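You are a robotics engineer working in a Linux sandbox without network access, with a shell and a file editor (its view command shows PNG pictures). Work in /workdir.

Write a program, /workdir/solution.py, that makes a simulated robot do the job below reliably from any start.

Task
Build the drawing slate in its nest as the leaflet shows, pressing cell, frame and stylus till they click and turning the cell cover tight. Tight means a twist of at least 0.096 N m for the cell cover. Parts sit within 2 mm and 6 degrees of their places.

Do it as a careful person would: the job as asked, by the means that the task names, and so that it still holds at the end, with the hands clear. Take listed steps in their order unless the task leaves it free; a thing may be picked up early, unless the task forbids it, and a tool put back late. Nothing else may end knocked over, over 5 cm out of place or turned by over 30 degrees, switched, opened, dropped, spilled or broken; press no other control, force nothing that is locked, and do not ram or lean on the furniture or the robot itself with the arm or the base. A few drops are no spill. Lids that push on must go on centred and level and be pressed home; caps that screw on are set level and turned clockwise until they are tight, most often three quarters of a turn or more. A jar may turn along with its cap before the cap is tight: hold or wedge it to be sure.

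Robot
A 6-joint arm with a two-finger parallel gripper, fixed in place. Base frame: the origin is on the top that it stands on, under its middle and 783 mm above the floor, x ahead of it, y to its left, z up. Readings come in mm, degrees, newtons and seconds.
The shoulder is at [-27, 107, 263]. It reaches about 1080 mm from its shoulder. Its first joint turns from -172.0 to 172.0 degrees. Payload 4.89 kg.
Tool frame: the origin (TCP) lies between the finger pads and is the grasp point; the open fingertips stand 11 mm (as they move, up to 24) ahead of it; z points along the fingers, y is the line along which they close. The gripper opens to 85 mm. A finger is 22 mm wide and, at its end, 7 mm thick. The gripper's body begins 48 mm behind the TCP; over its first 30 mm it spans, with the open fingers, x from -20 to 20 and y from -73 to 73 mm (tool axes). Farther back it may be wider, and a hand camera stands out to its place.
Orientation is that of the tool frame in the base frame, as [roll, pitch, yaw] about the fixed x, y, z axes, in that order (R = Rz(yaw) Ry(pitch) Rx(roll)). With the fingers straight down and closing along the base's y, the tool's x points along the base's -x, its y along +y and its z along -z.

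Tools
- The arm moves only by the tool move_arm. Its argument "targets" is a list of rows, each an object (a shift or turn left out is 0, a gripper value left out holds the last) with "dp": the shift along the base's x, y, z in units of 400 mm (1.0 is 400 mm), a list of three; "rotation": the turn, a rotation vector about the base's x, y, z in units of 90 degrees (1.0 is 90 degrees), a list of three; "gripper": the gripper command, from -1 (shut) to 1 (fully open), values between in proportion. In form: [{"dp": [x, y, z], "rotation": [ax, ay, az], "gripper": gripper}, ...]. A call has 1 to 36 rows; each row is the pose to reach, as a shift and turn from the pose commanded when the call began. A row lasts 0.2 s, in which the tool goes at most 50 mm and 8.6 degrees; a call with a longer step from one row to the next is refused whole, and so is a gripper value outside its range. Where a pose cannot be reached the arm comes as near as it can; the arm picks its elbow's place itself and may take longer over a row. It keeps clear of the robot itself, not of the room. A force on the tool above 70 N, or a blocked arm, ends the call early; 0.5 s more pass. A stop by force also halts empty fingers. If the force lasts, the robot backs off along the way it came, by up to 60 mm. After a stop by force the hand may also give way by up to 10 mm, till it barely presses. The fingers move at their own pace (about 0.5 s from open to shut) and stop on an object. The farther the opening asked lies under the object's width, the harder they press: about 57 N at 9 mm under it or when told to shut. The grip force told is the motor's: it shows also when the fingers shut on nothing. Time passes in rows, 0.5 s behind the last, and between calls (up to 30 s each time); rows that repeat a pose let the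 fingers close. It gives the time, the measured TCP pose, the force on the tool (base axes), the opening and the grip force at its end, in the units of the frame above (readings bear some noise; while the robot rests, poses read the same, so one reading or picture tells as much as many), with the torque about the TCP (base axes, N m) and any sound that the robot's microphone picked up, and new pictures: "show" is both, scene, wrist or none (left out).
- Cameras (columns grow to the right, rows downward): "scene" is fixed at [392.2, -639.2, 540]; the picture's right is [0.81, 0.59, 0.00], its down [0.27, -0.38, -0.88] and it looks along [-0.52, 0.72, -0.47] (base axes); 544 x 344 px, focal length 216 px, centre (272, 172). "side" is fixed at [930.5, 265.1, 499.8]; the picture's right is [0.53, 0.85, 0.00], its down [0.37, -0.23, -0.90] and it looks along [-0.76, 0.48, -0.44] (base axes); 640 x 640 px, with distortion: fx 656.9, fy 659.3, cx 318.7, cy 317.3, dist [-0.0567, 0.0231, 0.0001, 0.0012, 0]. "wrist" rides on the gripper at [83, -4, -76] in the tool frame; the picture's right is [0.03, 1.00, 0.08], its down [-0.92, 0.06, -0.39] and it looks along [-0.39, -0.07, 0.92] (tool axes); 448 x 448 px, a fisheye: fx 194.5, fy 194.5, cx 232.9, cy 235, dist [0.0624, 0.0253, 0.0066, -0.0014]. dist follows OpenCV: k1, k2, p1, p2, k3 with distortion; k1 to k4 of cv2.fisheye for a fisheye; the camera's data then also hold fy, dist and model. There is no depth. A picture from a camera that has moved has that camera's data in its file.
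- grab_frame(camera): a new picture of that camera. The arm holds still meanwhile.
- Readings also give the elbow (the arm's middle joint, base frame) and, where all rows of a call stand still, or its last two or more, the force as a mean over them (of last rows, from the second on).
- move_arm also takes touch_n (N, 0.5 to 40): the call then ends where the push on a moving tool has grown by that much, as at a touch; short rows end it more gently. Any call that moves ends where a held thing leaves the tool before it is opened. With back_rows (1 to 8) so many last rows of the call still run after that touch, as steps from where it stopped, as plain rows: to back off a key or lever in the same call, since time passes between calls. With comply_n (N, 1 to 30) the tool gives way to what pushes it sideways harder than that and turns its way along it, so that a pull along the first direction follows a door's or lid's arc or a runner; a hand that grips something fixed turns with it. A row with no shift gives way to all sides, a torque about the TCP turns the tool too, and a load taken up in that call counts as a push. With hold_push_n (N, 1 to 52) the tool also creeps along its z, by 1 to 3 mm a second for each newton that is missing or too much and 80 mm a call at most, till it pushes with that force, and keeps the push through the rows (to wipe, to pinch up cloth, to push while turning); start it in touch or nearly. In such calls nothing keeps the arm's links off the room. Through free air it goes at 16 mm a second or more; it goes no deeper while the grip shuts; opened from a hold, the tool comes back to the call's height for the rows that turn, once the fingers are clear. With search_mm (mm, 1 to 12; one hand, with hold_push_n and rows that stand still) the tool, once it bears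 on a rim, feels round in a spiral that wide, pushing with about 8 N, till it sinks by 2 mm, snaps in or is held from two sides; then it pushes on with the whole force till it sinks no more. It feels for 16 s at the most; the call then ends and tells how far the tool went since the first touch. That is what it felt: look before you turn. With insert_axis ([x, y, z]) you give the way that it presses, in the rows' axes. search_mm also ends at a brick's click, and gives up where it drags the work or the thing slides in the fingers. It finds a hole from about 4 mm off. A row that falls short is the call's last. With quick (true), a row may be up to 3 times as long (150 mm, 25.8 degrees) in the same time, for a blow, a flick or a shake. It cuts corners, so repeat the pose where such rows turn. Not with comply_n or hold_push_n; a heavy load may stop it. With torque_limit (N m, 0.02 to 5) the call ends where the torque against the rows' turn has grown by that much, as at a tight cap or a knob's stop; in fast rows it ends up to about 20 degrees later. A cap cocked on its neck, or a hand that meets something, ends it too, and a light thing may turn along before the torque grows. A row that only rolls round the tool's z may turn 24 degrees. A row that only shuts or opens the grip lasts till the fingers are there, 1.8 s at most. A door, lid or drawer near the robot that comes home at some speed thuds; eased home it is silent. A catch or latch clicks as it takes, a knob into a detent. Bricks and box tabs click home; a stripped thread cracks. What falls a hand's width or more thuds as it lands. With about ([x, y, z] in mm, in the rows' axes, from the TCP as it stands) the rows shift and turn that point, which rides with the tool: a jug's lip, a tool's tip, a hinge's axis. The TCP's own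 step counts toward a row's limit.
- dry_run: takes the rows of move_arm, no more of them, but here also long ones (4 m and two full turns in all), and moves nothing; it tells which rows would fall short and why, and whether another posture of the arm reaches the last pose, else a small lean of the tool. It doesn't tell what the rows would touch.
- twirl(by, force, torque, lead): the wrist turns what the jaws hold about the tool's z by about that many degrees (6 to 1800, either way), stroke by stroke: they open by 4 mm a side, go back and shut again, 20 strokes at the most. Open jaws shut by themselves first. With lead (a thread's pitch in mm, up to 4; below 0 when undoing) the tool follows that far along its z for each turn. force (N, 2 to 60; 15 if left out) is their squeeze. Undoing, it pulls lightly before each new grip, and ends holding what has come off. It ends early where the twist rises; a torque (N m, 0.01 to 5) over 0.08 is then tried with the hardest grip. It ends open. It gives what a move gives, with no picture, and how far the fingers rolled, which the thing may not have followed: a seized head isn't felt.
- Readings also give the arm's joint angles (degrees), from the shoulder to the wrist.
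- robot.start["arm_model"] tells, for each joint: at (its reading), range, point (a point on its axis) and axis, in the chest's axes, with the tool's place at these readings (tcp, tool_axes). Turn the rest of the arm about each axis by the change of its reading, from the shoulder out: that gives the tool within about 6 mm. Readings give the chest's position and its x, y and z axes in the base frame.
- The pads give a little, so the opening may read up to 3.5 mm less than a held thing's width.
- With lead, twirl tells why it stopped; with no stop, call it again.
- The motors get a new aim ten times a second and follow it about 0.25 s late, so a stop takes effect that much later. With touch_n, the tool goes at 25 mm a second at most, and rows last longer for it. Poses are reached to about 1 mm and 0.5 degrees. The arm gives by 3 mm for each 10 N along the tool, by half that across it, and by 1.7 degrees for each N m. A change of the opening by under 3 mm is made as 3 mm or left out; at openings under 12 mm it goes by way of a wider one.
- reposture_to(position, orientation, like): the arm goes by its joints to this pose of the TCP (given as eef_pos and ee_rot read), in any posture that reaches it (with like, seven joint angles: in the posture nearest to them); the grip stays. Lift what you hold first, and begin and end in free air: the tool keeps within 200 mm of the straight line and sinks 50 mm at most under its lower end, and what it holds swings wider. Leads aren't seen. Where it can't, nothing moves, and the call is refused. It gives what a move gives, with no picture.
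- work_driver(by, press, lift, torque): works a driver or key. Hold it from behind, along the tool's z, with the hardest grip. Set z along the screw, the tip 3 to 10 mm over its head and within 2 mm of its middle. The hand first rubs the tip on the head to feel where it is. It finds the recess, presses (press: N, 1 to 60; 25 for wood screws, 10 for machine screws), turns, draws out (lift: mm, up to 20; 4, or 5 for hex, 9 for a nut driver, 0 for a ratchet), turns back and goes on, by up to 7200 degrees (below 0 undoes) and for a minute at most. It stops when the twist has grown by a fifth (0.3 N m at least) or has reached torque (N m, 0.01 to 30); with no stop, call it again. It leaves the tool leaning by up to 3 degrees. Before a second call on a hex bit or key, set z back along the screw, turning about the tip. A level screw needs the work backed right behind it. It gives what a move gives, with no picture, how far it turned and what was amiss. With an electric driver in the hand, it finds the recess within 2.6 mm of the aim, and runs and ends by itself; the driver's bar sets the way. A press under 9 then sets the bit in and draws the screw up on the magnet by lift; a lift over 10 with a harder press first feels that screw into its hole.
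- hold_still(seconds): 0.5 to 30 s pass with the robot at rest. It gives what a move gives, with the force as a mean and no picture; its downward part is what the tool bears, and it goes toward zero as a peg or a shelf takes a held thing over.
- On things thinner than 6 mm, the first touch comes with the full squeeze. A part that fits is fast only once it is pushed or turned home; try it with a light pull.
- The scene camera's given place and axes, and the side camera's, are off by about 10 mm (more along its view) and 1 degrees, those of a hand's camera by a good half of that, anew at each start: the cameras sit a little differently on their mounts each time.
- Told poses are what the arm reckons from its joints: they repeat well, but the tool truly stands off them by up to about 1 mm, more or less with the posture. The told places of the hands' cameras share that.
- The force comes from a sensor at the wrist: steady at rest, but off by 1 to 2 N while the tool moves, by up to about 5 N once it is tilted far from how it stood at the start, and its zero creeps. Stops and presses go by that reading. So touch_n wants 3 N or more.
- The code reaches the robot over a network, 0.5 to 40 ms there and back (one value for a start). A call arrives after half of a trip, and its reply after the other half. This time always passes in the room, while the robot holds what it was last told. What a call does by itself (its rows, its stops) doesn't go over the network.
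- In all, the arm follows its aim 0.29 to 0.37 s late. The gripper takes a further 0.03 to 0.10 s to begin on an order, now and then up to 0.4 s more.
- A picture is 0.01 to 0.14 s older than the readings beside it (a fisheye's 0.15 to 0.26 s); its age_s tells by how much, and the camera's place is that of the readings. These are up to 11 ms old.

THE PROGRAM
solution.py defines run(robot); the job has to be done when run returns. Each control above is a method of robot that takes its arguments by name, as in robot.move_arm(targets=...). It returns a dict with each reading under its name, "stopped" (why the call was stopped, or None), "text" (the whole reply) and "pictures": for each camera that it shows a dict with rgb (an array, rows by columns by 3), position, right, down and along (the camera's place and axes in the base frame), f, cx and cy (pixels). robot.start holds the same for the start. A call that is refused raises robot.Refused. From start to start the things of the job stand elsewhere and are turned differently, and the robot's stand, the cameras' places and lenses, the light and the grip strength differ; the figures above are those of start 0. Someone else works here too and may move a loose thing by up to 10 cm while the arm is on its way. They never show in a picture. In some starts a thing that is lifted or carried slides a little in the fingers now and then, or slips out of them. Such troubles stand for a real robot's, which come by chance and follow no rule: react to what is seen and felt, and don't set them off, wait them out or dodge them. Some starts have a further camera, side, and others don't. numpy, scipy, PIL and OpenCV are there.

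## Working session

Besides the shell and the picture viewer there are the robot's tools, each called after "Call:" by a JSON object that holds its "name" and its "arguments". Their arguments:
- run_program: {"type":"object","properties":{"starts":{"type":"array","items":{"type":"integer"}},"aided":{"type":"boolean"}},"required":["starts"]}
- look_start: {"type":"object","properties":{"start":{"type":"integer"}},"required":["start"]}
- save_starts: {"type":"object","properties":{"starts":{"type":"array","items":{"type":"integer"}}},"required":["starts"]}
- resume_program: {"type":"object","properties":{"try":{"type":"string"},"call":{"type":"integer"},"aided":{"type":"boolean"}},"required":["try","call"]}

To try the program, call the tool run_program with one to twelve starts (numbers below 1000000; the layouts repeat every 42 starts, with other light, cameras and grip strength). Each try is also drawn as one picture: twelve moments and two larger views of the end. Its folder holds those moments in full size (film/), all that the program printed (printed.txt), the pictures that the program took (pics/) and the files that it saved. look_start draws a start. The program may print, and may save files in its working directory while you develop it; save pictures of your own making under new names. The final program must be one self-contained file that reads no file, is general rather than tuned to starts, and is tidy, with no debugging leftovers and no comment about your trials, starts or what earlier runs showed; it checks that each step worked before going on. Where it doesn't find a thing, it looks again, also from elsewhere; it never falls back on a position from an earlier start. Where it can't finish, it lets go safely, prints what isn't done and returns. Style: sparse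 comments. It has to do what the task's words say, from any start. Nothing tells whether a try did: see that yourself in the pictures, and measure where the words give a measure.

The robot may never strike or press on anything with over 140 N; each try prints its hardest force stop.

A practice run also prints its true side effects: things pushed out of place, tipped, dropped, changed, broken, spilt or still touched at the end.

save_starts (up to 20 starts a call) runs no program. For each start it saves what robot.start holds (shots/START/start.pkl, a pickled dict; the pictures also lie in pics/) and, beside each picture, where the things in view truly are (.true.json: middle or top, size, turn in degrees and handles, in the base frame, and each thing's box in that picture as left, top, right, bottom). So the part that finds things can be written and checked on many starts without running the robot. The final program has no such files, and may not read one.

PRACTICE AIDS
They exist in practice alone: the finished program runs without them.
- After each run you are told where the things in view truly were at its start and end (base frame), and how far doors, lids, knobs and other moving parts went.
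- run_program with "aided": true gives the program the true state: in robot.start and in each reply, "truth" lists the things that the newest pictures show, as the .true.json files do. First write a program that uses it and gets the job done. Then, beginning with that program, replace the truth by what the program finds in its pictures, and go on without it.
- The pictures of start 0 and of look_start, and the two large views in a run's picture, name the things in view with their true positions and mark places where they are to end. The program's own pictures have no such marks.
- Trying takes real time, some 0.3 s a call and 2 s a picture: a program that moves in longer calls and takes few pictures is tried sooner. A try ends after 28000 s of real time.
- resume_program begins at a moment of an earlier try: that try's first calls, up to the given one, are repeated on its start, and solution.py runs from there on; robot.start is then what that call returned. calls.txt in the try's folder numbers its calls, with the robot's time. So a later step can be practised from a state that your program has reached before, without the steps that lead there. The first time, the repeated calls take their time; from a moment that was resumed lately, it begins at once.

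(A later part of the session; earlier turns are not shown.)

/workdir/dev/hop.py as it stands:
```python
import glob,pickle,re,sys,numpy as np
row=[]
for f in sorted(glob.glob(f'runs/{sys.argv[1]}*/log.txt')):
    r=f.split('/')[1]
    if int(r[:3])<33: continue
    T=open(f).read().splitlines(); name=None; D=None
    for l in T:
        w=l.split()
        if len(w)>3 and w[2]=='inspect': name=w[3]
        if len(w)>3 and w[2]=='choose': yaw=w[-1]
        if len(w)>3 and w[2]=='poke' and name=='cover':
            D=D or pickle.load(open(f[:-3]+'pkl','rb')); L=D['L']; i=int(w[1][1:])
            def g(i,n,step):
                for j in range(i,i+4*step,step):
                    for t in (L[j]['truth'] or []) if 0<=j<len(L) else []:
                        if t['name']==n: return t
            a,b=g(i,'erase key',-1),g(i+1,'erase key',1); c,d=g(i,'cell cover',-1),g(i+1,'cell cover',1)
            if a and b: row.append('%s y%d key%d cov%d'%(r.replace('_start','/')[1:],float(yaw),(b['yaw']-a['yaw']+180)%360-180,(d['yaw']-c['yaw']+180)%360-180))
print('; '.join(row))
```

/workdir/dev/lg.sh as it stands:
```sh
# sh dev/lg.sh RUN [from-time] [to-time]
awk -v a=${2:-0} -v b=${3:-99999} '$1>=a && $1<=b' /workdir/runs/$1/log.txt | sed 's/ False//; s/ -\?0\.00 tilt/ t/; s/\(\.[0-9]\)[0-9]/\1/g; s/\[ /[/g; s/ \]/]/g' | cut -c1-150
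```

Call:
{"name": "run_program", "arguments": {"starts": [85,87,88,89,90,91,92,93,94,95,99,100], "aided": true}}

```text
start 85: the program ran to its end; ended at 1076 s after 593 calls; force stops 1, the hardest at 70 N; side effects: none; picture: runs/065_start85/film.png
truly, at the start (base frame, mm): round magnet middle [331.0, 836.0, 6.0], turned -132.0 degrees; round magnet middle [293.0, 744.0, 6.0], turned -123.0 degrees; slate circuit board middle [128.0, 551.0, 6.0], turned 83.0 degrees; erase key middle [246.0, 796.0, -3.0], turned -107.0 degrees; lock slider middle [228.0, 608.0, -2.0], turned -64.0 degrees; screen panel middle [110.0, 448.0, 6.0], turned -112.0 degrees; coin cell middle [259.0, 651.0, 5.0], turned 67.0 degrees; slate frame middle [50.0, 557.0, 7.0], turned -110.0 degrees; cell cover middle [353.0, 747.0, -3.0], turned 25.0 degrees; stylus middle [277.0, 500.0, -6.0], turned 49.0 degrees; front shell middle [-176.0, 604.0, 1.0], turned 79.0 degrees; battery middle [-159.0, 647.0, 0.0], turned -99.0 degrees; toy handle number two middle [-171.0, 648.0, -3.0], turned -99.0 degrees; slate parts board middle [82.0, 497.0, -1.0], turned 78.0 degrees
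truly, at the end (base frame, mm): round magnet middle [149.0, 762.0, 3.0], turned -54.0 degrees; round magnet middle [139.0, 722.0, 3.0], turned -141.0 degrees; slate circuit board middle [160.0, 806.0, 7.0], turned 76.0 degrees; erase key middle [177.0, 802.0, 12.0], turned -149.0 degrees; lock slider middle [186.0, 765.0, 8.0], turned -103.0 degrees; screen panel middle [144.0, 742.0, 8.0], turned -103.0 degrees; coin cell middle [146.0, 809.0, 8.0], turned 17.0 degrees; slate frame middle [148.0, 758.0, 13.0], turned 77.0 degrees; cell cover middle [146.0, 810.0, 17.0], turned -41.0 degrees; stylus middle [111.0, 750.0, 18.0], turned 77.0 degrees; slate back middle [148.0, 758.0, 4.0], turned 77.0 degrees; small parts board middle [303.0, 769.0, -3.0], turned 71.0 degrees; slate parts board middle [82.0, 497.0, -1.0], turned 78.0 degrees; battery middle [-159.0, 647.0, 0.0], turned -99.0 degrees; toy handle number two middle [-171.0, 648.0, -3.0], turned -99.0 degrees; front shell middle [-176.0, 604.0, 1.0], turned 79.0 degrees
troubles 5

start 87: the program ran to its end; ended at 986 s after 548 calls; force stops 0; side effects: none; picture: runs/065_start87/film.png
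truly, at the start (base frame, mm): round magnet middle [777.0, -63.0, 14.0], turned 24.0 degrees; round magnet middle [948.0, 52.0, 14.0], turned 41.0 degrees; slate circuit board middle [622.0, -76.0, 15.0], turned -144.0 degrees; erase key middle [983.0, 69.0, 11.0], turned -82.0 degrees; lock slider middle [661.0, 24.0, 8.0], turned -137.0 degrees; screen panel middle [522.0, -133.0, 15.0], turned -167.0 degrees; coin cell middle [859.0, -6.0, 13.0], turned 14.0 degrees; slate frame middle [499.0, -13.0, 19.0], turned -71.0 degrees; cell cover middle [958.0, -7.0, 6.0], turned -149.0 degrees; stylus middle [712.0, -140.0, 3.0], turned 62.0 degrees; slate parts board middle [548.0, -79.0, 8.0], turned 27.0 degrees
truly, at the end (base frame, mm): round magnet middle [748.0, 97.0, 12.0], turned 98.0 degrees; round magnet middle [713.0, 75.0, 12.0], turned 91.0 degrees; slate circuit board middle [787.0, 121.0, 16.0], turned 31.0 degrees; erase key middle [796.0, 107.0, 21.0], turned -73.0 degrees; lock slider middle [776.0, 73.0, 17.0], turned -149.0 degrees; screen panel middle [730.0, 86.0, 17.0], turned -149.0 degrees; coin cell middle [780.0, 134.0, 17.0], turned 36.0 degrees; slate frame middle [744.0, 95.0, 22.0], turned 31.0 degrees; cell cover middle [779.0, 133.0, 27.0], turned -153.0 degrees; stylus middle [712.0, 115.0, 27.0], turned 31.0 degrees; slate back middle [744.0, 95.0, 13.0], turned 31.0 degrees; small parts board middle [880.0, 10.0, 6.0], turned 33.0 degrees; slate parts board middle [548.0, -79.0, 8.0], turned 27.0 degrees; slate leaflet middle [1016.0, 278.0, 131.0], turned 30.0 degrees; battery middle [449.0, 237.0, 9.0], turned -145.0 degrees; toy handle number two middle [443.0, 246.0, 6.0], turned -145.0 degrees
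troubles 0

start 88: the program ran to its end; ended at 943 s after 527 calls; force stops 0; side effects: none; picture: runs/065_start88/film.png
truly, at the start (base frame, mm): round magnet middle [927.0, 33.0, 14.0], turned -176.0 degrees; round magnet middle [823.0, 24.0, 14.0], turned -158.0 degrees; slate circuit board middle [624.0, 126.0, 14.0], turned -161.0 degrees; erase key middle [807.0, 73.0, 5.0], turned 172.0 degrees; lock slider middle [694.0, 135.0, 7.0], turned -126.0 degrees; screen panel middle [517.0, 86.0, 14.0], turned -149.0 degrees; coin cell middle [725.0, 12.0, 13.0], turned 18.0 degrees; slate frame middle [538.0, 212.0, 13.0], turned 136.0 degrees; cell cover middle [961.0, -22.0, 5.0], turned 165.0 degrees; stylus middle [572.0, -54.0, 2.0], turned 0.0 degrees; slate parts board middle [545.0, 136.0, 7.0], turned 20.0 degrees
truly, at the end (base frame, mm): round magnet middle [800.0, 163.0, 11.0], turned -110.0 degrees; round magnet middle [758.0, 159.0, 11.0], turned -111.0 degrees; slate circuit board middle [847.0, 168.0, 15.0], turned 5.0 degrees; erase key middle [849.0, 151.0, 21.0], turned 149.0 degrees; lock slider middle [815.0, 128.0, 17.0], turned -174.0 degrees; screen panel middle [779.0, 161.0, 17.0], turned -174.0 degrees; coin cell middle [846.0, 183.0, 16.0], turned -14.0 degrees; slate frame middle [796.0, 163.0, 21.0], turned 6.0 degrees; cell cover middle [846.0, 183.0, 26.0], turned 92.0 degrees; stylus middle [775.0, 197.0, 27.0], turned 6.0 degrees; slate back middle [796.0, 163.0, 12.0], turned 6.0 degrees; small parts board middle [850.0, 28.0, 5.0], turned 7.0 degrees; slate parts board middle [545.0, 136.0, 7.0], turned 20.0 degrees; slate leaflet middle [1103.0, 204.0, 127.0], turned 1.0 degrees;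 battery middle [590.0, 418.0, 8.0], turned -170.0 degrees; toy handle number two middle [589.0, 429.0, 4.0], turned -170.0 degrees
troubles 0

start 89: the program ran to its end; ended at 1129 s after 640 calls; force stops 0; side effects: none; picture: runs/065_start89/film.png
truly, at the start (base frame, mm): round magnet middle [176.0, 652.0, 16.0], turned -91.0 degrees; round magnet middle [210.0, 868.0, 16.0], turned -121.0 degrees; slate circuit board middle [124.0, 553.0, 16.0], turned -132.0 degrees; erase key middle [248.0, 801.0, 6.0], turned -146.0 degrees; lock slider middle [176.0, 629.0, 15.0], turned 173.0 degrees; screen panel middle [110.0, 436.0, 16.0], turned 66.0 degrees; coin cell middle [188.0, 757.0, 15.0], turned 58.0 degrees; slate frame middle [11.0, 542.0, 16.0], turned 133.0 degrees; cell cover middle [223.0, 889.0, 13.0], turned 75.0 degrees; stylus middle [61.0, 320.0, 4.0], turned -171.0 degrees
truly, at the end (base frame, mm): round magnet middle [41.0, 698.0, 13.0], turned -122.0 degrees; round magnet middle [45.0, 742.0, 13.0], turned -129.0 degrees; slate circuit board middle [50.0, 791.0, 17.0], turned 84.0 degrees; erase key middle [69.0, 789.0, 23.0], turned -17.0 degrees; lock slider middle [85.0, 750.0, 19.0], turned -96.0 degrees; screen panel middle [43.0, 720.0, 19.0], turned 84.0 degrees; coin cell middle [35.0, 793.0, 18.0], turned 88.0 degrees; slate frame middle [45.0, 738.0, 24.0], turned 84.0 degrees; cell cover middle [35.0, 793.0, 28.0], turned 49.0 degrees; stylus middle [7.0, 724.0, 29.0], turned 85.0 degrees; slate back middle [45.0, 738.0, 14.0], turned 84.0 degrees; small parts board middle [193.0, 785.0, 6.0], turned 81.0 degrees; slate parts board middle [77.0, 488.0, 9.0], turned 83.0 degrees; battery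 middle [-245.0, 586.0, 9.0], turned -92.0 degrees; toy handle number two middle [-256.0, 587.0, 6.0], turned -92.0 degrees; front shell middle [-259.0, 874.0, 9.0], turned 77.0 degrees
troubles 2

start 90: the program ran to its end; ended at 898 s after 504 calls; force stops 0; side effects: none; picture: runs/065_start90/film.png
truly, at the start (base frame, mm): round magnet middle [658.0, 43.0, 9.0], turned -147.0 degrees; round magnet middle [741.0, 100.0, 9.0], turned -157.0 degrees; slate circuit board middle [548.0, 12.0, 9.0], turned 39.0 degrees; erase key middle [799.0, 125.0, 5.0], turned -133.0 degrees; lock slider middle [683.0, 130.0, 2.0], turned 75.0 degrees; screen panel middle [477.0, -61.0, 9.0], turned 25.0 degrees; coin cell middle [819.0, 163.0, 8.0], turned -165.0 degrees; slate frame middle [453.0, 81.0, 8.0], turned -39.0 degrees; cell cover middle [771.0, 58.0, 0.0], turned -72.0 degrees; stylus middle [498.0, -159.0, 3.0], turned 87.0 degrees; slate parts board middle [482.0, -11.0, 2.0], turned 48.0 degrees; slate back middle [635.0, 204.0, 7.0], turned 44.0 degrees; battery middle [317.0, 277.0, 4.0], turned -132.0 degrees; front shell middle [280.0, 251.0, 4.0], turned 46.0 degrees; toy handle number two middle [308.0, 285.0, 0.0], turned -132.0 degrees; battery lead middle [277.0, 286.0, 11.0]
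truly, at the end (base frame, mm): round magnet middle [609.0, 179.0, 6.0], turned -89.0 degrees; round magnet middle [639.0, 206.0, 6.0], turned -102.0 degrees; slate circuit board middle [672.0, 238.0, 10.0], turned 44.0 degrees; erase key middle [683.0, 225.0, 15.0], turned -171.0 degrees; lock slider middle [671.0, 189.0, 11.0], turned 43.0 degrees; screen panel middle [624.0, 192.0, 11.0], turned 43.0 degrees; coin cell middle [662.0, 248.0, 11.0], turned -148.0 degrees; slate frame middle [636.0, 204.0, 16.0], turned 44.0 degrees; cell cover middle [662.0, 248.0, 20.0], turned -49.0 degrees; stylus middle [601.0, 217.0, 21.0], turned 44.0 degrees; small parts board middle [758.0, 118.0, 0.0], turned 38.0 degrees; slate back middle [636.0, 204.0, 7.0], turned 44.0 degrees; slate parts board middle [482.0, -11.0, 2.0], turned 48.0 degrees; slate leaflet middle [858.0, 430.0, 127.0], turned 47.0 degrees; battery middle [317.0, 277.0, 4.0], turned -132.0 degrees; toy handle number two middle [308.0, 285.0, 0.0], turned -132.0 degrees
troubles 0

start 91: the program ran to its end; ended at 1265 s after 691 calls; force stops 0; side effects: none; picture: runs/065_start91/film.png
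truly, at the start (base frame, mm): round magnet middle [599.0, -423.0, 7.0], turned -36.0 degrees; round magnet middle [673.0, -486.0, 7.0], turned 155.0 degrees; slate circuit board middle [499.0, -339.0, 7.0], turned -41.0 degrees; erase key middle [524.0, -440.0, -2.0], turned -73.0 degrees; lock slider middle [642.0, -440.0, 6.0], turned 34.0 degrees; screen panel middle [405.0, -272.0, 7.0], turned 127.0 degrees; coin cell middle [745.0, -543.0, 6.0], turned -38.0 degrees; slate frame middle [587.0, -228.0, 6.0], turned 148.0 degrees; cell cover middle [644.0, -532.0, -1.0], turned 25.0 degrees; stylus middle [442.0, -124.0, 1.0], turned 166.0 degrees
truly, at the end (base frame, mm): round magnet middle [729.0, -358.0, 4.0], turned 34.0 degrees; round magnet middle [695.0, -336.0, 4.0], turned -151.0 degrees; slate circuit board middle [768.0, -383.0, 8.0], turned -33.0 degrees; erase key middle [759.0, -398.0, 14.0], turned 84.0 degrees; lock slider middle [720.0, -394.0, 10.0], turned -34.0 degrees; screen panel middle [712.0, -347.0, 10.0], turned 147.0 degrees; coin cell middle [776.0, -371.0, 9.0], turned 178.0 degrees; slate frame middle [726.0, -356.0, 15.0], turned -33.0 degrees; cell cover middle [776.0, -371.0, 19.0], turned 45.0 degrees; stylus middle [731.0, -318.0, 20.0], turned -32.0 degrees; small parts board middle [690.0, -500.0, -2.0], turned -38.0 degrees; slate back middle [726.0, -356.0, 6.0], turned -33.0 degrees; slate parts board middle [459.0, -271.0, 1.0], turned -32.0 degrees; slate leaflet middle [1007.0, -527.0, 135.0], turned -33.0 degrees; battery middle [724.0, -29.0, 2.0], turned 151.0 degrees; toy handle number two middle [730.0, -19.0, -2.0], turned 151.0 degrees
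troubles 3

start 92: the program ran to its end; ended at 949 s after 526 calls; force stops 0; side effects: none; picture: runs/065_start92/film.png
truly, at the start (base frame, mm): round magnet middle [441.0, -489.0, 8.0], turned -16.0 degrees; round magnet middle [517.0, -557.0, 8.0], turned 144.0 degrees; slate circuit board middle [397.0, -364.0, 9.0], turned -48.0 degrees; erase key middle [473.0, -587.0, -1.0], turned 6.0 degrees; lock slider middle [627.0, -644.0, 7.0], turned -90.0 degrees; screen panel middle [306.0, -302.0, 8.0], turned -60.0 degrees; coin cell middle [588.0, -626.0, 7.0], turned 158.0 degrees; slate frame middle [496.0, -250.0, 6.0], turned 89.0 degrees; cell cover middle [419.0, -550.0, 0.0], turned -60.0 degrees; stylus middle [228.0, -343.0, 2.0], turned -48.0 degrees; slate parts board middle [365.0, -301.0, 2.0], turned -37.0 degrees; small parts board middle [532.0, -573.0, -1.0], turned -43.0 degrees; slate back middle [595.0, -442.0, 7.0], turned -42.0 degrees
truly, at the end (base frame, mm): round magnet middle [598.0, -445.0, 6.0], turned 20.0 degrees; round magnet middle [566.0, -416.0, 6.0], turned -166.0 degrees; slate circuit board middle [633.0, -476.0, 10.0], turned -42.0 degrees; erase key middle [622.0, -489.0, 15.0], turned 38.0 degrees; lock slider middle [582.0, -480.0, 11.0], turned 138.0 degrees; screen panel middle [582.0, -431.0, 11.0], turned -42.0 degrees; coin cell middle [643.0, -465.0, 11.0], turned 156.0 degrees; slate frame middle [595.0, -442.0, 16.0], turned -42.0 degrees; cell cover middle [643.0, -465.0, 21.0], turned -118.0 degrees; stylus middle [605.0, -404.0, 21.0], turned -42.0 degrees; small parts board middle [532.0, -573.0, -1.0], turned -43.0 degrees; slate back middle [595.0, -442.0, 7.0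], turned -42.0 degrees; slate parts board middle [365.0, -301.0, 2.0], turned -37.0 degrees; slate leaflet middle [842.0, -648.0, 126.0], turned -42.0 degrees; battery middle [643.0, -119.0, 3.0], turned 142.0 degrees; toy handle number two middle [650.0, -109.0, -1.0], turned 142.0 degrees
troubles 0

start 93: the program ran to its end; ended at 891 s after 499 calls; force stops 0; side effects: none; picture: runs/065_start93/film.png
truly, at the start (base frame, mm): round magnet middle [195.0, 637.0, 7.0], turned 94.0 degrees; round magnet middle [196.0, 746.0, 7.0], turned 115.0 degrees; slate circuit board middle [104.0, 557.0, 8.0], turned 54.0 degrees; erase key middle [255.0, 890.0, -2.0], turned 28.0 degrees; lock slider middle [191.0, 622.0, 6.0], turned -10.0 degrees; screen panel middle [93.0, 436.0, 8.0], turned -97.0 degrees; coin cell middle [195.0, 855.0, 6.0], turned -107.0 degrees; slate frame middle [-44.0, 481.0, 13.0], turned 63.0 degrees; cell cover middle [208.0, 781.0, 4.0], turned -105.0 degrees; stylus middle [156.0, 536.0, 2.0], turned -85.0 degrees; slate parts board middle [56.0, 486.0, 1.0], turned 84.0 degrees; front shell middle [-253.0, 529.0, 1.0], turned 88.0 degrees; battery middle [-243.0, 573.0, 1.0], turned -90.0 degrees; battery lead middle [-278.0, 553.0, 8.0]; toy handle number two middle [-255.0, 573.0, -3.0], turned -90.0 degrees; slate back middle [42.0, 732.0, 7.0], turned 86.0 degrees
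truly, at the end (base frame, mm): round magnet middle [42.0, 737.0, 5.0], turned 96.0 degrees; round magnet middle [39.0, 691.0, 5.0], turned 143.0 degrees; slate circuit board middle [46.0, 789.0, 10.0], turned 87.0 degrees; erase key middle [64.0, 788.0, 16.0], turned 69.0 degrees; lock slider middle [82.0, 747.0, 11.0], turned 86.0 degrees; screen panel middle [40.0, 714.0, 11.0], turned -94.0 degrees; coin cell middle [29.0, 790.0, 11.0], turned -151.0 degrees; slate frame middle [42.0, 733.0, 16.0], turned 86.0 degrees; cell cover middle [30.0, 790.0, 21.0], turned -172.0 degrees; stylus middle [2.0, 717.0, 22.0], turned 86.0 degrees; slate back middle [42.0, 733.0, 7.0], turned 86.0 degrees; small parts board middle [193.0, 772.0, -2.0], turned 89.0 degrees; slate parts board middle [56.0, 486.0, 1.0], turned 84.0 degrees; battery middle [-243.0, 573.0, 1.0], turned -90.0 degrees; toy handle number two middle [-255.0, 573.0, -3.0], turned -90.0 degrees; front shell middle [-266.0, 860.0, 1.0], turned 79.0 degrees
troubles 0

start 94: the program ran to its end; ended at 999 s after 546 calls; force stops 0; side effects: none; picture: runs/065_start94/film.png
truly, at the start (base frame, mm): round magnet middle [770.0, -24.0, 7.0], turned -173.0 degrees; round magnet middle [873.0, -3.0, 7.0], turned -173.0 degrees; slate circuit board middle [648.0, 90.0, 5.0], turned -173.0 degrees; erase key middle [780.0, 39.0, -4.0], turned -14.0 degrees; lock slider middle [734.0, 79.0, -2.0], turned 4.0 degrees; screen panel middle [543.0, 60.0, 5.0], turned -171.0 degrees; coin cell middle [971.0, 12.0, 6.0], turned -10.0 degrees; slate frame middle [535.0, -22.0, 5.0], turned 0.0 degrees; cell cover middle [1010.0, 28.0, 3.0], turned -10.0 degrees; stylus middle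 [697.0, -73.0, -6.0], turned 2.0 degrees; front shell middle [582.0, 381.0, 1.0], turned 10.0 degrees; battery middle [627.0, 381.0, 0.0], turned -168.0 degrees; toy handle number two middle [624.0, 393.0, -3.0], turned -168.0 degrees; slate parts board middle [573.0, 101.0, -1.0], turned 15.0 degrees
truly, at the end (base frame, mm): round magnet middle [844.0, 135.0, 2.0], turned -104.0 degrees; round magnet middle [804.0, 129.0, 2.0], turned -135.0 degrees; slate circuit board middle [890.0, 141.0, 6.0], turned 7.0 degrees; erase key middle [892.0, 125.0, 12.0], turned 42.0 degrees; lock slider middle [860.0, 102.0, 8.0], turned 7.0 degrees; screen panel middle [825.0, 132.0, 8.0], turned 8.0 degrees; coin cell middle [888.0, 156.0, 7.0], turned -28.0 degrees; slate frame middle [841.0, 135.0, 12.0], turned 8.0 degrees; cell cover middle [888.0, 155.0, 17.0], turned -60.0 degrees; stylus middle [820.0, 166.0, 18.0], turned 8.0 degrees; small parts board middle [893.0, 0.0, -3.0], turned 10.0 degrees; slate back middle [841.0, 135.0, 4.0], turned 8.0 degrees; slate parts board middle [573.0, 101.0, -1.0], turned 15.0 degrees; slate leaflet middle [1164.0, 188.0, 124.0], turned 6.0 degrees; toy handle number two middle [624.0, 393.0, -3.0], turned -168.0 degrees; front shell middle [903.0, 461.0, 1.0], turned 1.0 degrees
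troubles 0

start 95: the program ran to its end; ended at 960 s after 538 calls; force stops 0; side effects: none; picture: runs/065_start95/film.png
truly, at the start (base frame, mm): round magnet middle [286.0, 958.0, 11.0], turned -91.0 degrees; round magnet middle [243.0, 769.0, 11.0], turned -115.0 degrees; slate circuit board middle [162.0, 641.0, 13.0], turned -110.0 degrees; erase key middle [339.0, 850.0, 3.0], turned 112.0 degrees; lock slider middle [316.0, 747.0, 5.0], turned 13.0 degrees; screen panel middle [134.0, 522.0, 13.0], turned 84.0 degrees; coin cell middle [261.0, 860.0, 10.0], turned -106.0 degrees; slate frame middle [42.0, 613.0, 13.0], turned 20.0 degrees; cell cover middle [326.0, 806.0, 3.0], turned -33.0 degrees; stylus middle [27.0, 519.0, 15.0], turned 174.0 degrees; slate parts board middle [110.0, 577.0, 6.0], turned 80.0 degrees
truly, at the end (base frame, mm): round magnet middle [142.0, 841.0, 10.0], turned 81.0 degrees; round magnet middle [133.0, 796.0, 10.0], turned -37.0 degrees; slate circuit board middle [151.0, 890.0, 14.0], turned 77.0 degrees; erase key middle [169.0, 886.0, 20.0], turned 147.0 degrees; lock slider middle [182.0, 845.0, 16.0], turned 79.0 degrees; screen panel middle [138.0, 819.0, 16.0], turned 79.0 degrees; coin cell middle [136.0, 893.0, 15.0], turned -72.0 degrees; slate frame middle [141.0, 837.0, 21.0], turned 79.0 degrees; cell cover middle [136.0, 893.0, 26.0], turned -68.0 degrees; stylus middle [101.0, 826.0, 26.0], turned 79.0 degrees; slate back middle [141.0, 837.0, 11.0], turned 79.0 degrees; small parts board middle [269.0, 884.0, 3.0], turned 76.0 degrees; slate parts board middle [110.0, 577.0, 6.0], turned 80.0 degrees; slate leaflet middle [189.0, 1158.0, 122.0], turned 77.0 degrees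; toy handle number two middle [-173.0, 714.0, 3.0], turned -97.0 degrees; front shell middle [-176.0, 670.0, 6.0], turned 81.0 degrees
troubles 0

start 99: the program ran to its end; ended at 1089 s after 612 calls; force stops 0; side effects: none; picture: runs/065_start99/film.png
truly, at the start (base frame, mm): round magnet middle [945.0, 41.0, 7.0], turned -142.0 degrees; round magnet middle [859.0, -16.0, 7.0], turned 58.0 degrees; slate circuit board middle [625.0, -56.0, 8.0], turned 7.0 degrees; erase key middle [1004.0, 36.0, -2.0], turned -5.0 degrees; lock slider middle [806.0, 41.0, -1.0], turned -169.0 degrees; screen panel middle [530.0, -114.0, 7.0], turned 17.0 degrees; coin cell middle [770.0, -74.0, 6.0], turned -113.0 degrees; slate frame middle [493.0, 3.0, 12.0], turned 114.0 degrees; cell cover middle [967.0, 70.0, 5.0], turned 86.0 degrees; stylus middle [714.0, -60.0, -4.0], turned -43.0 degrees; slate parts board middle [548.0, -62.0, 1.0], turned 28.0 degrees
truly, at the end (base frame, mm): round magnet middle [750.0, 101.0, 5.0], turned 69.0 degrees; round magnet middle [712.0, 78.0, 5.0], turned 118.0 degrees; slate circuit board middle [791.0, 125.0, 9.0], turned 31.0 degrees; erase key middle [800.0, 110.0, 14.0], turned 43.0 degrees; lock slider middle [779.0, 75.0, 10.0], turned -149.0 degrees; screen panel middle [731.0, 89.0, 10.0], turned 31.0 degrees; coin cell middle [783.0, 138.0, 10.0], turned -166.0 degrees; slate frame middle [746.0, 99.0, 15.0], turned 31.0 degrees; cell cover middle [783.0, 138.0, 20.0], turned -9.0 degrees; stylus middle [713.0, 121.0, 21.0], turned 31.0 degrees; slate back middle [746.0, 99.0, 6.0], turned 31.0 degrees; small parts board middle [879.0, 1.0, -2.0], turned 35.0 degrees; slate parts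 board middle [548.0, -62.0, 1.0], turned 28.0 degrees; slate leaflet middle [1025.0, 272.0, 125.0], turned 31.0 degrees; battery middle [453.0, 243.0, 1.0], turned -145.0 degrees; toy handle number two middle [447.0, 252.0, -2.0], turned -145.0 degrees
troubles 0

start 100: the program ran to its end; ended at 1042 s after 587 calls; force stops 0; side effects: none; picture: runs/065_start100/film.png
truly, at the start (base frame, mm): round magnet middle [145.0, 920.0, 13.0], turned 73.0 degrees; round magnet middle [140.0, 813.0, 13.0], turned -79.0 degrees; slate circuit board middle [70.0, 593.0, 14.0], turned -117.0 degrees; erase key middle [76.0, 684.0, 4.0], turned 89.0 degrees; lock slider middle [114.0, 666.0, 6.0], turned -116.0 degrees; screen panel middle [68.0, 477.0, 14.0], turned -84.0 degrees; coin cell middle [137.0, 705.0, 12.0], turned -85.0 degrees; slate frame middle [-98.0, 457.0, 12.0], turned 124.0 degrees; cell cover middle [197.0, 835.0, 4.0], turned 166.0 degrees; stylus middle [0.0, 636.0, 8.0], turned 65.0 degrees; front shell middle [-288.0, 567.0, 8.0], turned 90.0 degrees; battery middle [-281.0, 612.0, 7.0], turned -88.0 degrees; toy handle number two middle [-292.0, 611.0, 4.0], turned -88.0 degrees; foam tray middle [-623.0, 427.0, 22.0], turned -88.0 degrees
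truly, at the end (base frame, mm): round magnet middle [-3.0, 788.0, 11.0], turned 71.0 degrees; round magnet middle [-4.0, 742.0, 11.0], turned 9.0 degrees; slate circuit board middle [0.0, 839.0, 15.0], turned 88.0 degrees; erase key middle [19.0, 838.0, 21.0], turned -65.0 degrees; lock slider middle [38.0, 799.0, 17.0], turned 88.0 degrees; screen panel middle [-3.0, 765.0, 17.0], turned -92.0 degrees; coin cell middle [-17.0, 839.0, 17.0], turned -62.0 degrees; slate frame middle [-3.0, 784.0, 22.0], turned 88.0 degrees; cell cover middle [-17.0, 840.0, 27.0], turned -114.0 degrees; stylus middle [-42.0, 766.0, 28.0], turned 89.0 degrees; slate back middle [-3.0, 784.0, 13.0], turned 88.0 degrees; small parts board middle [141.0, 835.0, 4.0], turned 88.0 degrees; slate parts board middle [31.0, 523.0, 7.0], turned 86.0 degrees; slate leaflet middle [-7.0, 1094.0, 129.0], turned 89.0 degrees; battery middle [-281.0, 612.0, 7.0], turned -88.0 degrees; toy handle number two middle [-292.0, 611.0, 4.0], turned -88.0 degrees
troubles 0
```

```bash
cd /workdir; python dev/sum.py 065; python dev/hop.py 065
```

```text
065_start100 snaps 3 twist ['1.60'] repokes 0 slid [] cost ['210:57', '244:35', '425:136'] Fmax 29 ok
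065_start85 snaps 3 twist ['1.50'] repokes 0 slid ['620:2.50', '767:6.50'] cost ['208:97', '244:96', '278:97', '305:97', '333:97', '364:97'] Fmax 29 ok
      228 #36 board it slipped out of the fingers
      262 #42 board it slipped out of the fingers
      295 #48 board it slipped out of the fingers
      323 #52 board it slipped out of the fingers
      352 #56 board the board was not gripped
065_start87 snaps 3 twist ['1.80'] repokes 1 slid [] cost [] Fmax 35 ok
065_start88 snaps 3 twist ['1.80'] repokes 0 slid [] cost ['230:27'] Fmax 27 ok
065_start89 snaps 3 twist ['1.60'] repokes 0 slid ['114:2.00'] cost [] Fmax 29 ok
      443 #54 slider it slipped out of the fingers
      777 #106 frame it slipped out of the fingers
065_start90 snaps 3 twist ['1.60'] repokes 0 slid [] cost ['206:31'] Fmax 16 ok
065_start91 snaps 3 twist ['1.60'] repokes 0 slid [] cost ['235:30', '576:32', '976:34'] Fmax 35 ok
      538 #67 key the key is off its seat
      563 #71 key the key is off its seat
      878 #109 cover the cover is off its seat
065_start92 snaps 3 twist ['1.60'] repokes 2 slid [] cost [] Fmax 29 ok
065_start93 snaps 3 twist ['1.60'] repokes 0 slid ['405:2.00'] cost [] Fmax 31 ok
065_start94 snaps 3 twist ['1.70'] repokes 0 slid [] cost ['219:31', '586:76', '729:30'] Fmax 30 ok
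065_start95 snaps 3 twist ['1.60'] repokes 0 slid [] cost ['157:45', '256:29'] Fmax 31 ok
065_start99 snaps 3 twist ['1.60'] repokes 0 slid [] cost [] Fmax 36 ok
65/100 y-60 key0 cov0; 65/85 y-59 key0 cov-4; 65/87 y-60 key0 cov0; 65/88 y-45 key0 cov1; 65/89 y-60 key0 cov2; 65/90 y-59 key0 cov0; 65/91 y-74 key0 cov-171; 65/91 y-74 key-1 cov-2; 65/92 y-60 key0 cov0; 65/93 y-60 key0 cov0; 65/94 y-59 key0 cov0; 65/95 y-44 key0 cov1; 65/99 y-59 key0 cov1
```

```bash
cd /workdir && ls && sh dev/lg.sh 065_start85 180 420 | head -80
```

```text
bak
dev
pics
runs
shots
solution.py
src
start0
v
  182 #30 inspect magnet [3.2 -0.6 3.5] -76.7 4.0 [0.6 0.6] | err [-0.0 -0.7 0.3] t 0
  182 #30 CHECK magnet [-0.4 -0.6 1.2] -76.7 4.2
  190 #30 press magnet 0.0
  192 #30 HEIGHT magnet 0.0 
  202 #32 inspect board [-205.5 -28.0 5.8] 6.3 0.0 [0.6 0.6] | err [0.2 0.6 -1.1] 0.1 tilt 0
  208 #34 inspect frame [-218.2 50.0 3.4] 173.6 3.6 [0.7 0.7] | err [-0.3 -0.0 -0.4] 0.4 tilt 4
  208 #34 choose 97.0 17.4 [1.0 -18.8 26.6] lean 12.0 yaw -60.0
  216 #35 pre [0.0 -0.0 0.] [0.6 0.6 0.4] | err [0.2 0.5 -1.1] 0.1 tilt 0
  226 #36 grip [-0.1 0. -1.8] 1.0 25.4 | hand [21.4 8.0 -3.1] -119 tilt 0
  228 #36 TROUBLE board it slipped out of the fingers
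  238 #38 inspect board [-204.5 -28.4 6.0] 9.9 0.0 [0.6 0.6] | err [-0.1 0.4 -0.9] -0.2 tilt 0
  244 #40 inspect frame [-218.0 49.9 3.2] 173.6 3.6 [0.8 0.8] | err [-0.1 0.1 -0.6] 0.4 tilt 4
  244 #40 choose 96.8 17.4 [1.0 -18.8 26.6] lean 12.0 yaw -60.0
  253 #41 pre [0.0 -0.0 0.1] [0.6 0.6 0.4] | err [-0.0 0.4 -0.8] -0.1 tilt 0
  257 #41 touched 0.9
  261 #42 grip [-0.4 0. -1.4] 0.6 25.7 | hand [22.0 7.7 -3.3] -119 tilt 0
  262 #42 TROUBLE board it slipped out of the fingers
  273 #44 inspect board [-203.3 -29.7 5.8] 5.4 0.0 [0.6 0.6] | err [0.3 0.3 -1.1] 0.3 tilt 0
  278 #46 inspect frame [-218.0 49.7 3.5] 173.6 3.6 [0.8 0.7] | err [0.0 0.1 -0.3] 0.4 tilt 4
  278 #46 choose 97.0 17.4 [1.0 -18.8 26.6] lean 12.0 yaw -60.0
  286 #47 pre [0.0 -0.0 0.0] [0.6 0.6 0.5] | err [0.3 0.3 -1.1] 0.3 tilt 0
  290 #47 touched 1.2
  294 #48 grip [-0.7 0. -2.5] -0.2 20.0 | hand [21.9 6.6 -3.5] -116 tilt 3
  295 #48 TROUBLE board it slipped out of the fingers
  305 #50 inspect board [-201.9 -31.9 5.6] 3.1 0.0 [0.7 0.7] | err [-0.1 0.2 -1.4] 0.0 tilt 0
  305 #50 choose 97.7 17.4 [1.0 -18.8 26.6] lean 12.0 yaw -60.0
  314 #51 pre [0.0 -0. 0.3] [0.7 0.6 0.4] | err [-0.0 0.2 -1.1] 0.0 tilt 0
  318 #51 touched 1.2
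  322 #52 grip [-0.3 0. -2.4] -0.2 20.0 | hand [21.8 6.8 -3.6] -116 tilt 4
  323 #52 TROUBLE board it slipped out of the fingers
  333 #54 inspect board [-200.5 -32.2 5.8] 3.1 0.0 [0.7 0.6] | err [-0.5 0.5 -1.2] -0.0 tilt 0
  333 #54 choose 97.6 17.4 [1.0 -18.8 26.6] lean 12.0 yaw -60.0
  342 #55 pre [0.0 -0.0 0.0] [0.7 0.6 0.4] | err [-0.5 0.4 -1.1] 0.0 tilt 0
  348 #55 touched 1.3
  352 #56 grip [-0.5 0. -4.0] -5.0 0.1 | hand [21.2 7.9 -0.8] -121 tilt 0
  352 #56 TROUBLE board the board was not gripped
  364 #58 inspect board [-200.1 -33.2 5.8] 2.0 0.0 [0.6 0.6] | err [-0.5 0.6 -1.2] -0.1 tilt 0
  364 #58 choose 97.6 17.4 [2.1 -17.0 26.6] lean 12.0 yaw -0.0
  372 #59 pre [-0.0 -0. 0.1] [0.6 0.6 0.6] | err [-0.5 0.6 -1.0] -0.0 tilt 0
  382 #59 touched 1.0
  386 #60 grip [-0.2 -0. -1.8] 0.1 21.3 | hand [6.7 16.6 0.1] -180 tilt 0
  390 #61 carried 0.1 | hand [7.0 16.8 0.3] -180 tilt 0
  396 #62 poke 0 0 [0.2 0.2 -0.0] slid 0.0
  410 #64 inspect board [49.6 0.7 6.0] 0.1 0.0 [0.6 0.6] | err [-0.6 0.6 -1.2] 0.0 tilt 0
  410 #64 CHECK board [0.1 0.7 -0.5] 0.1 0.2
```

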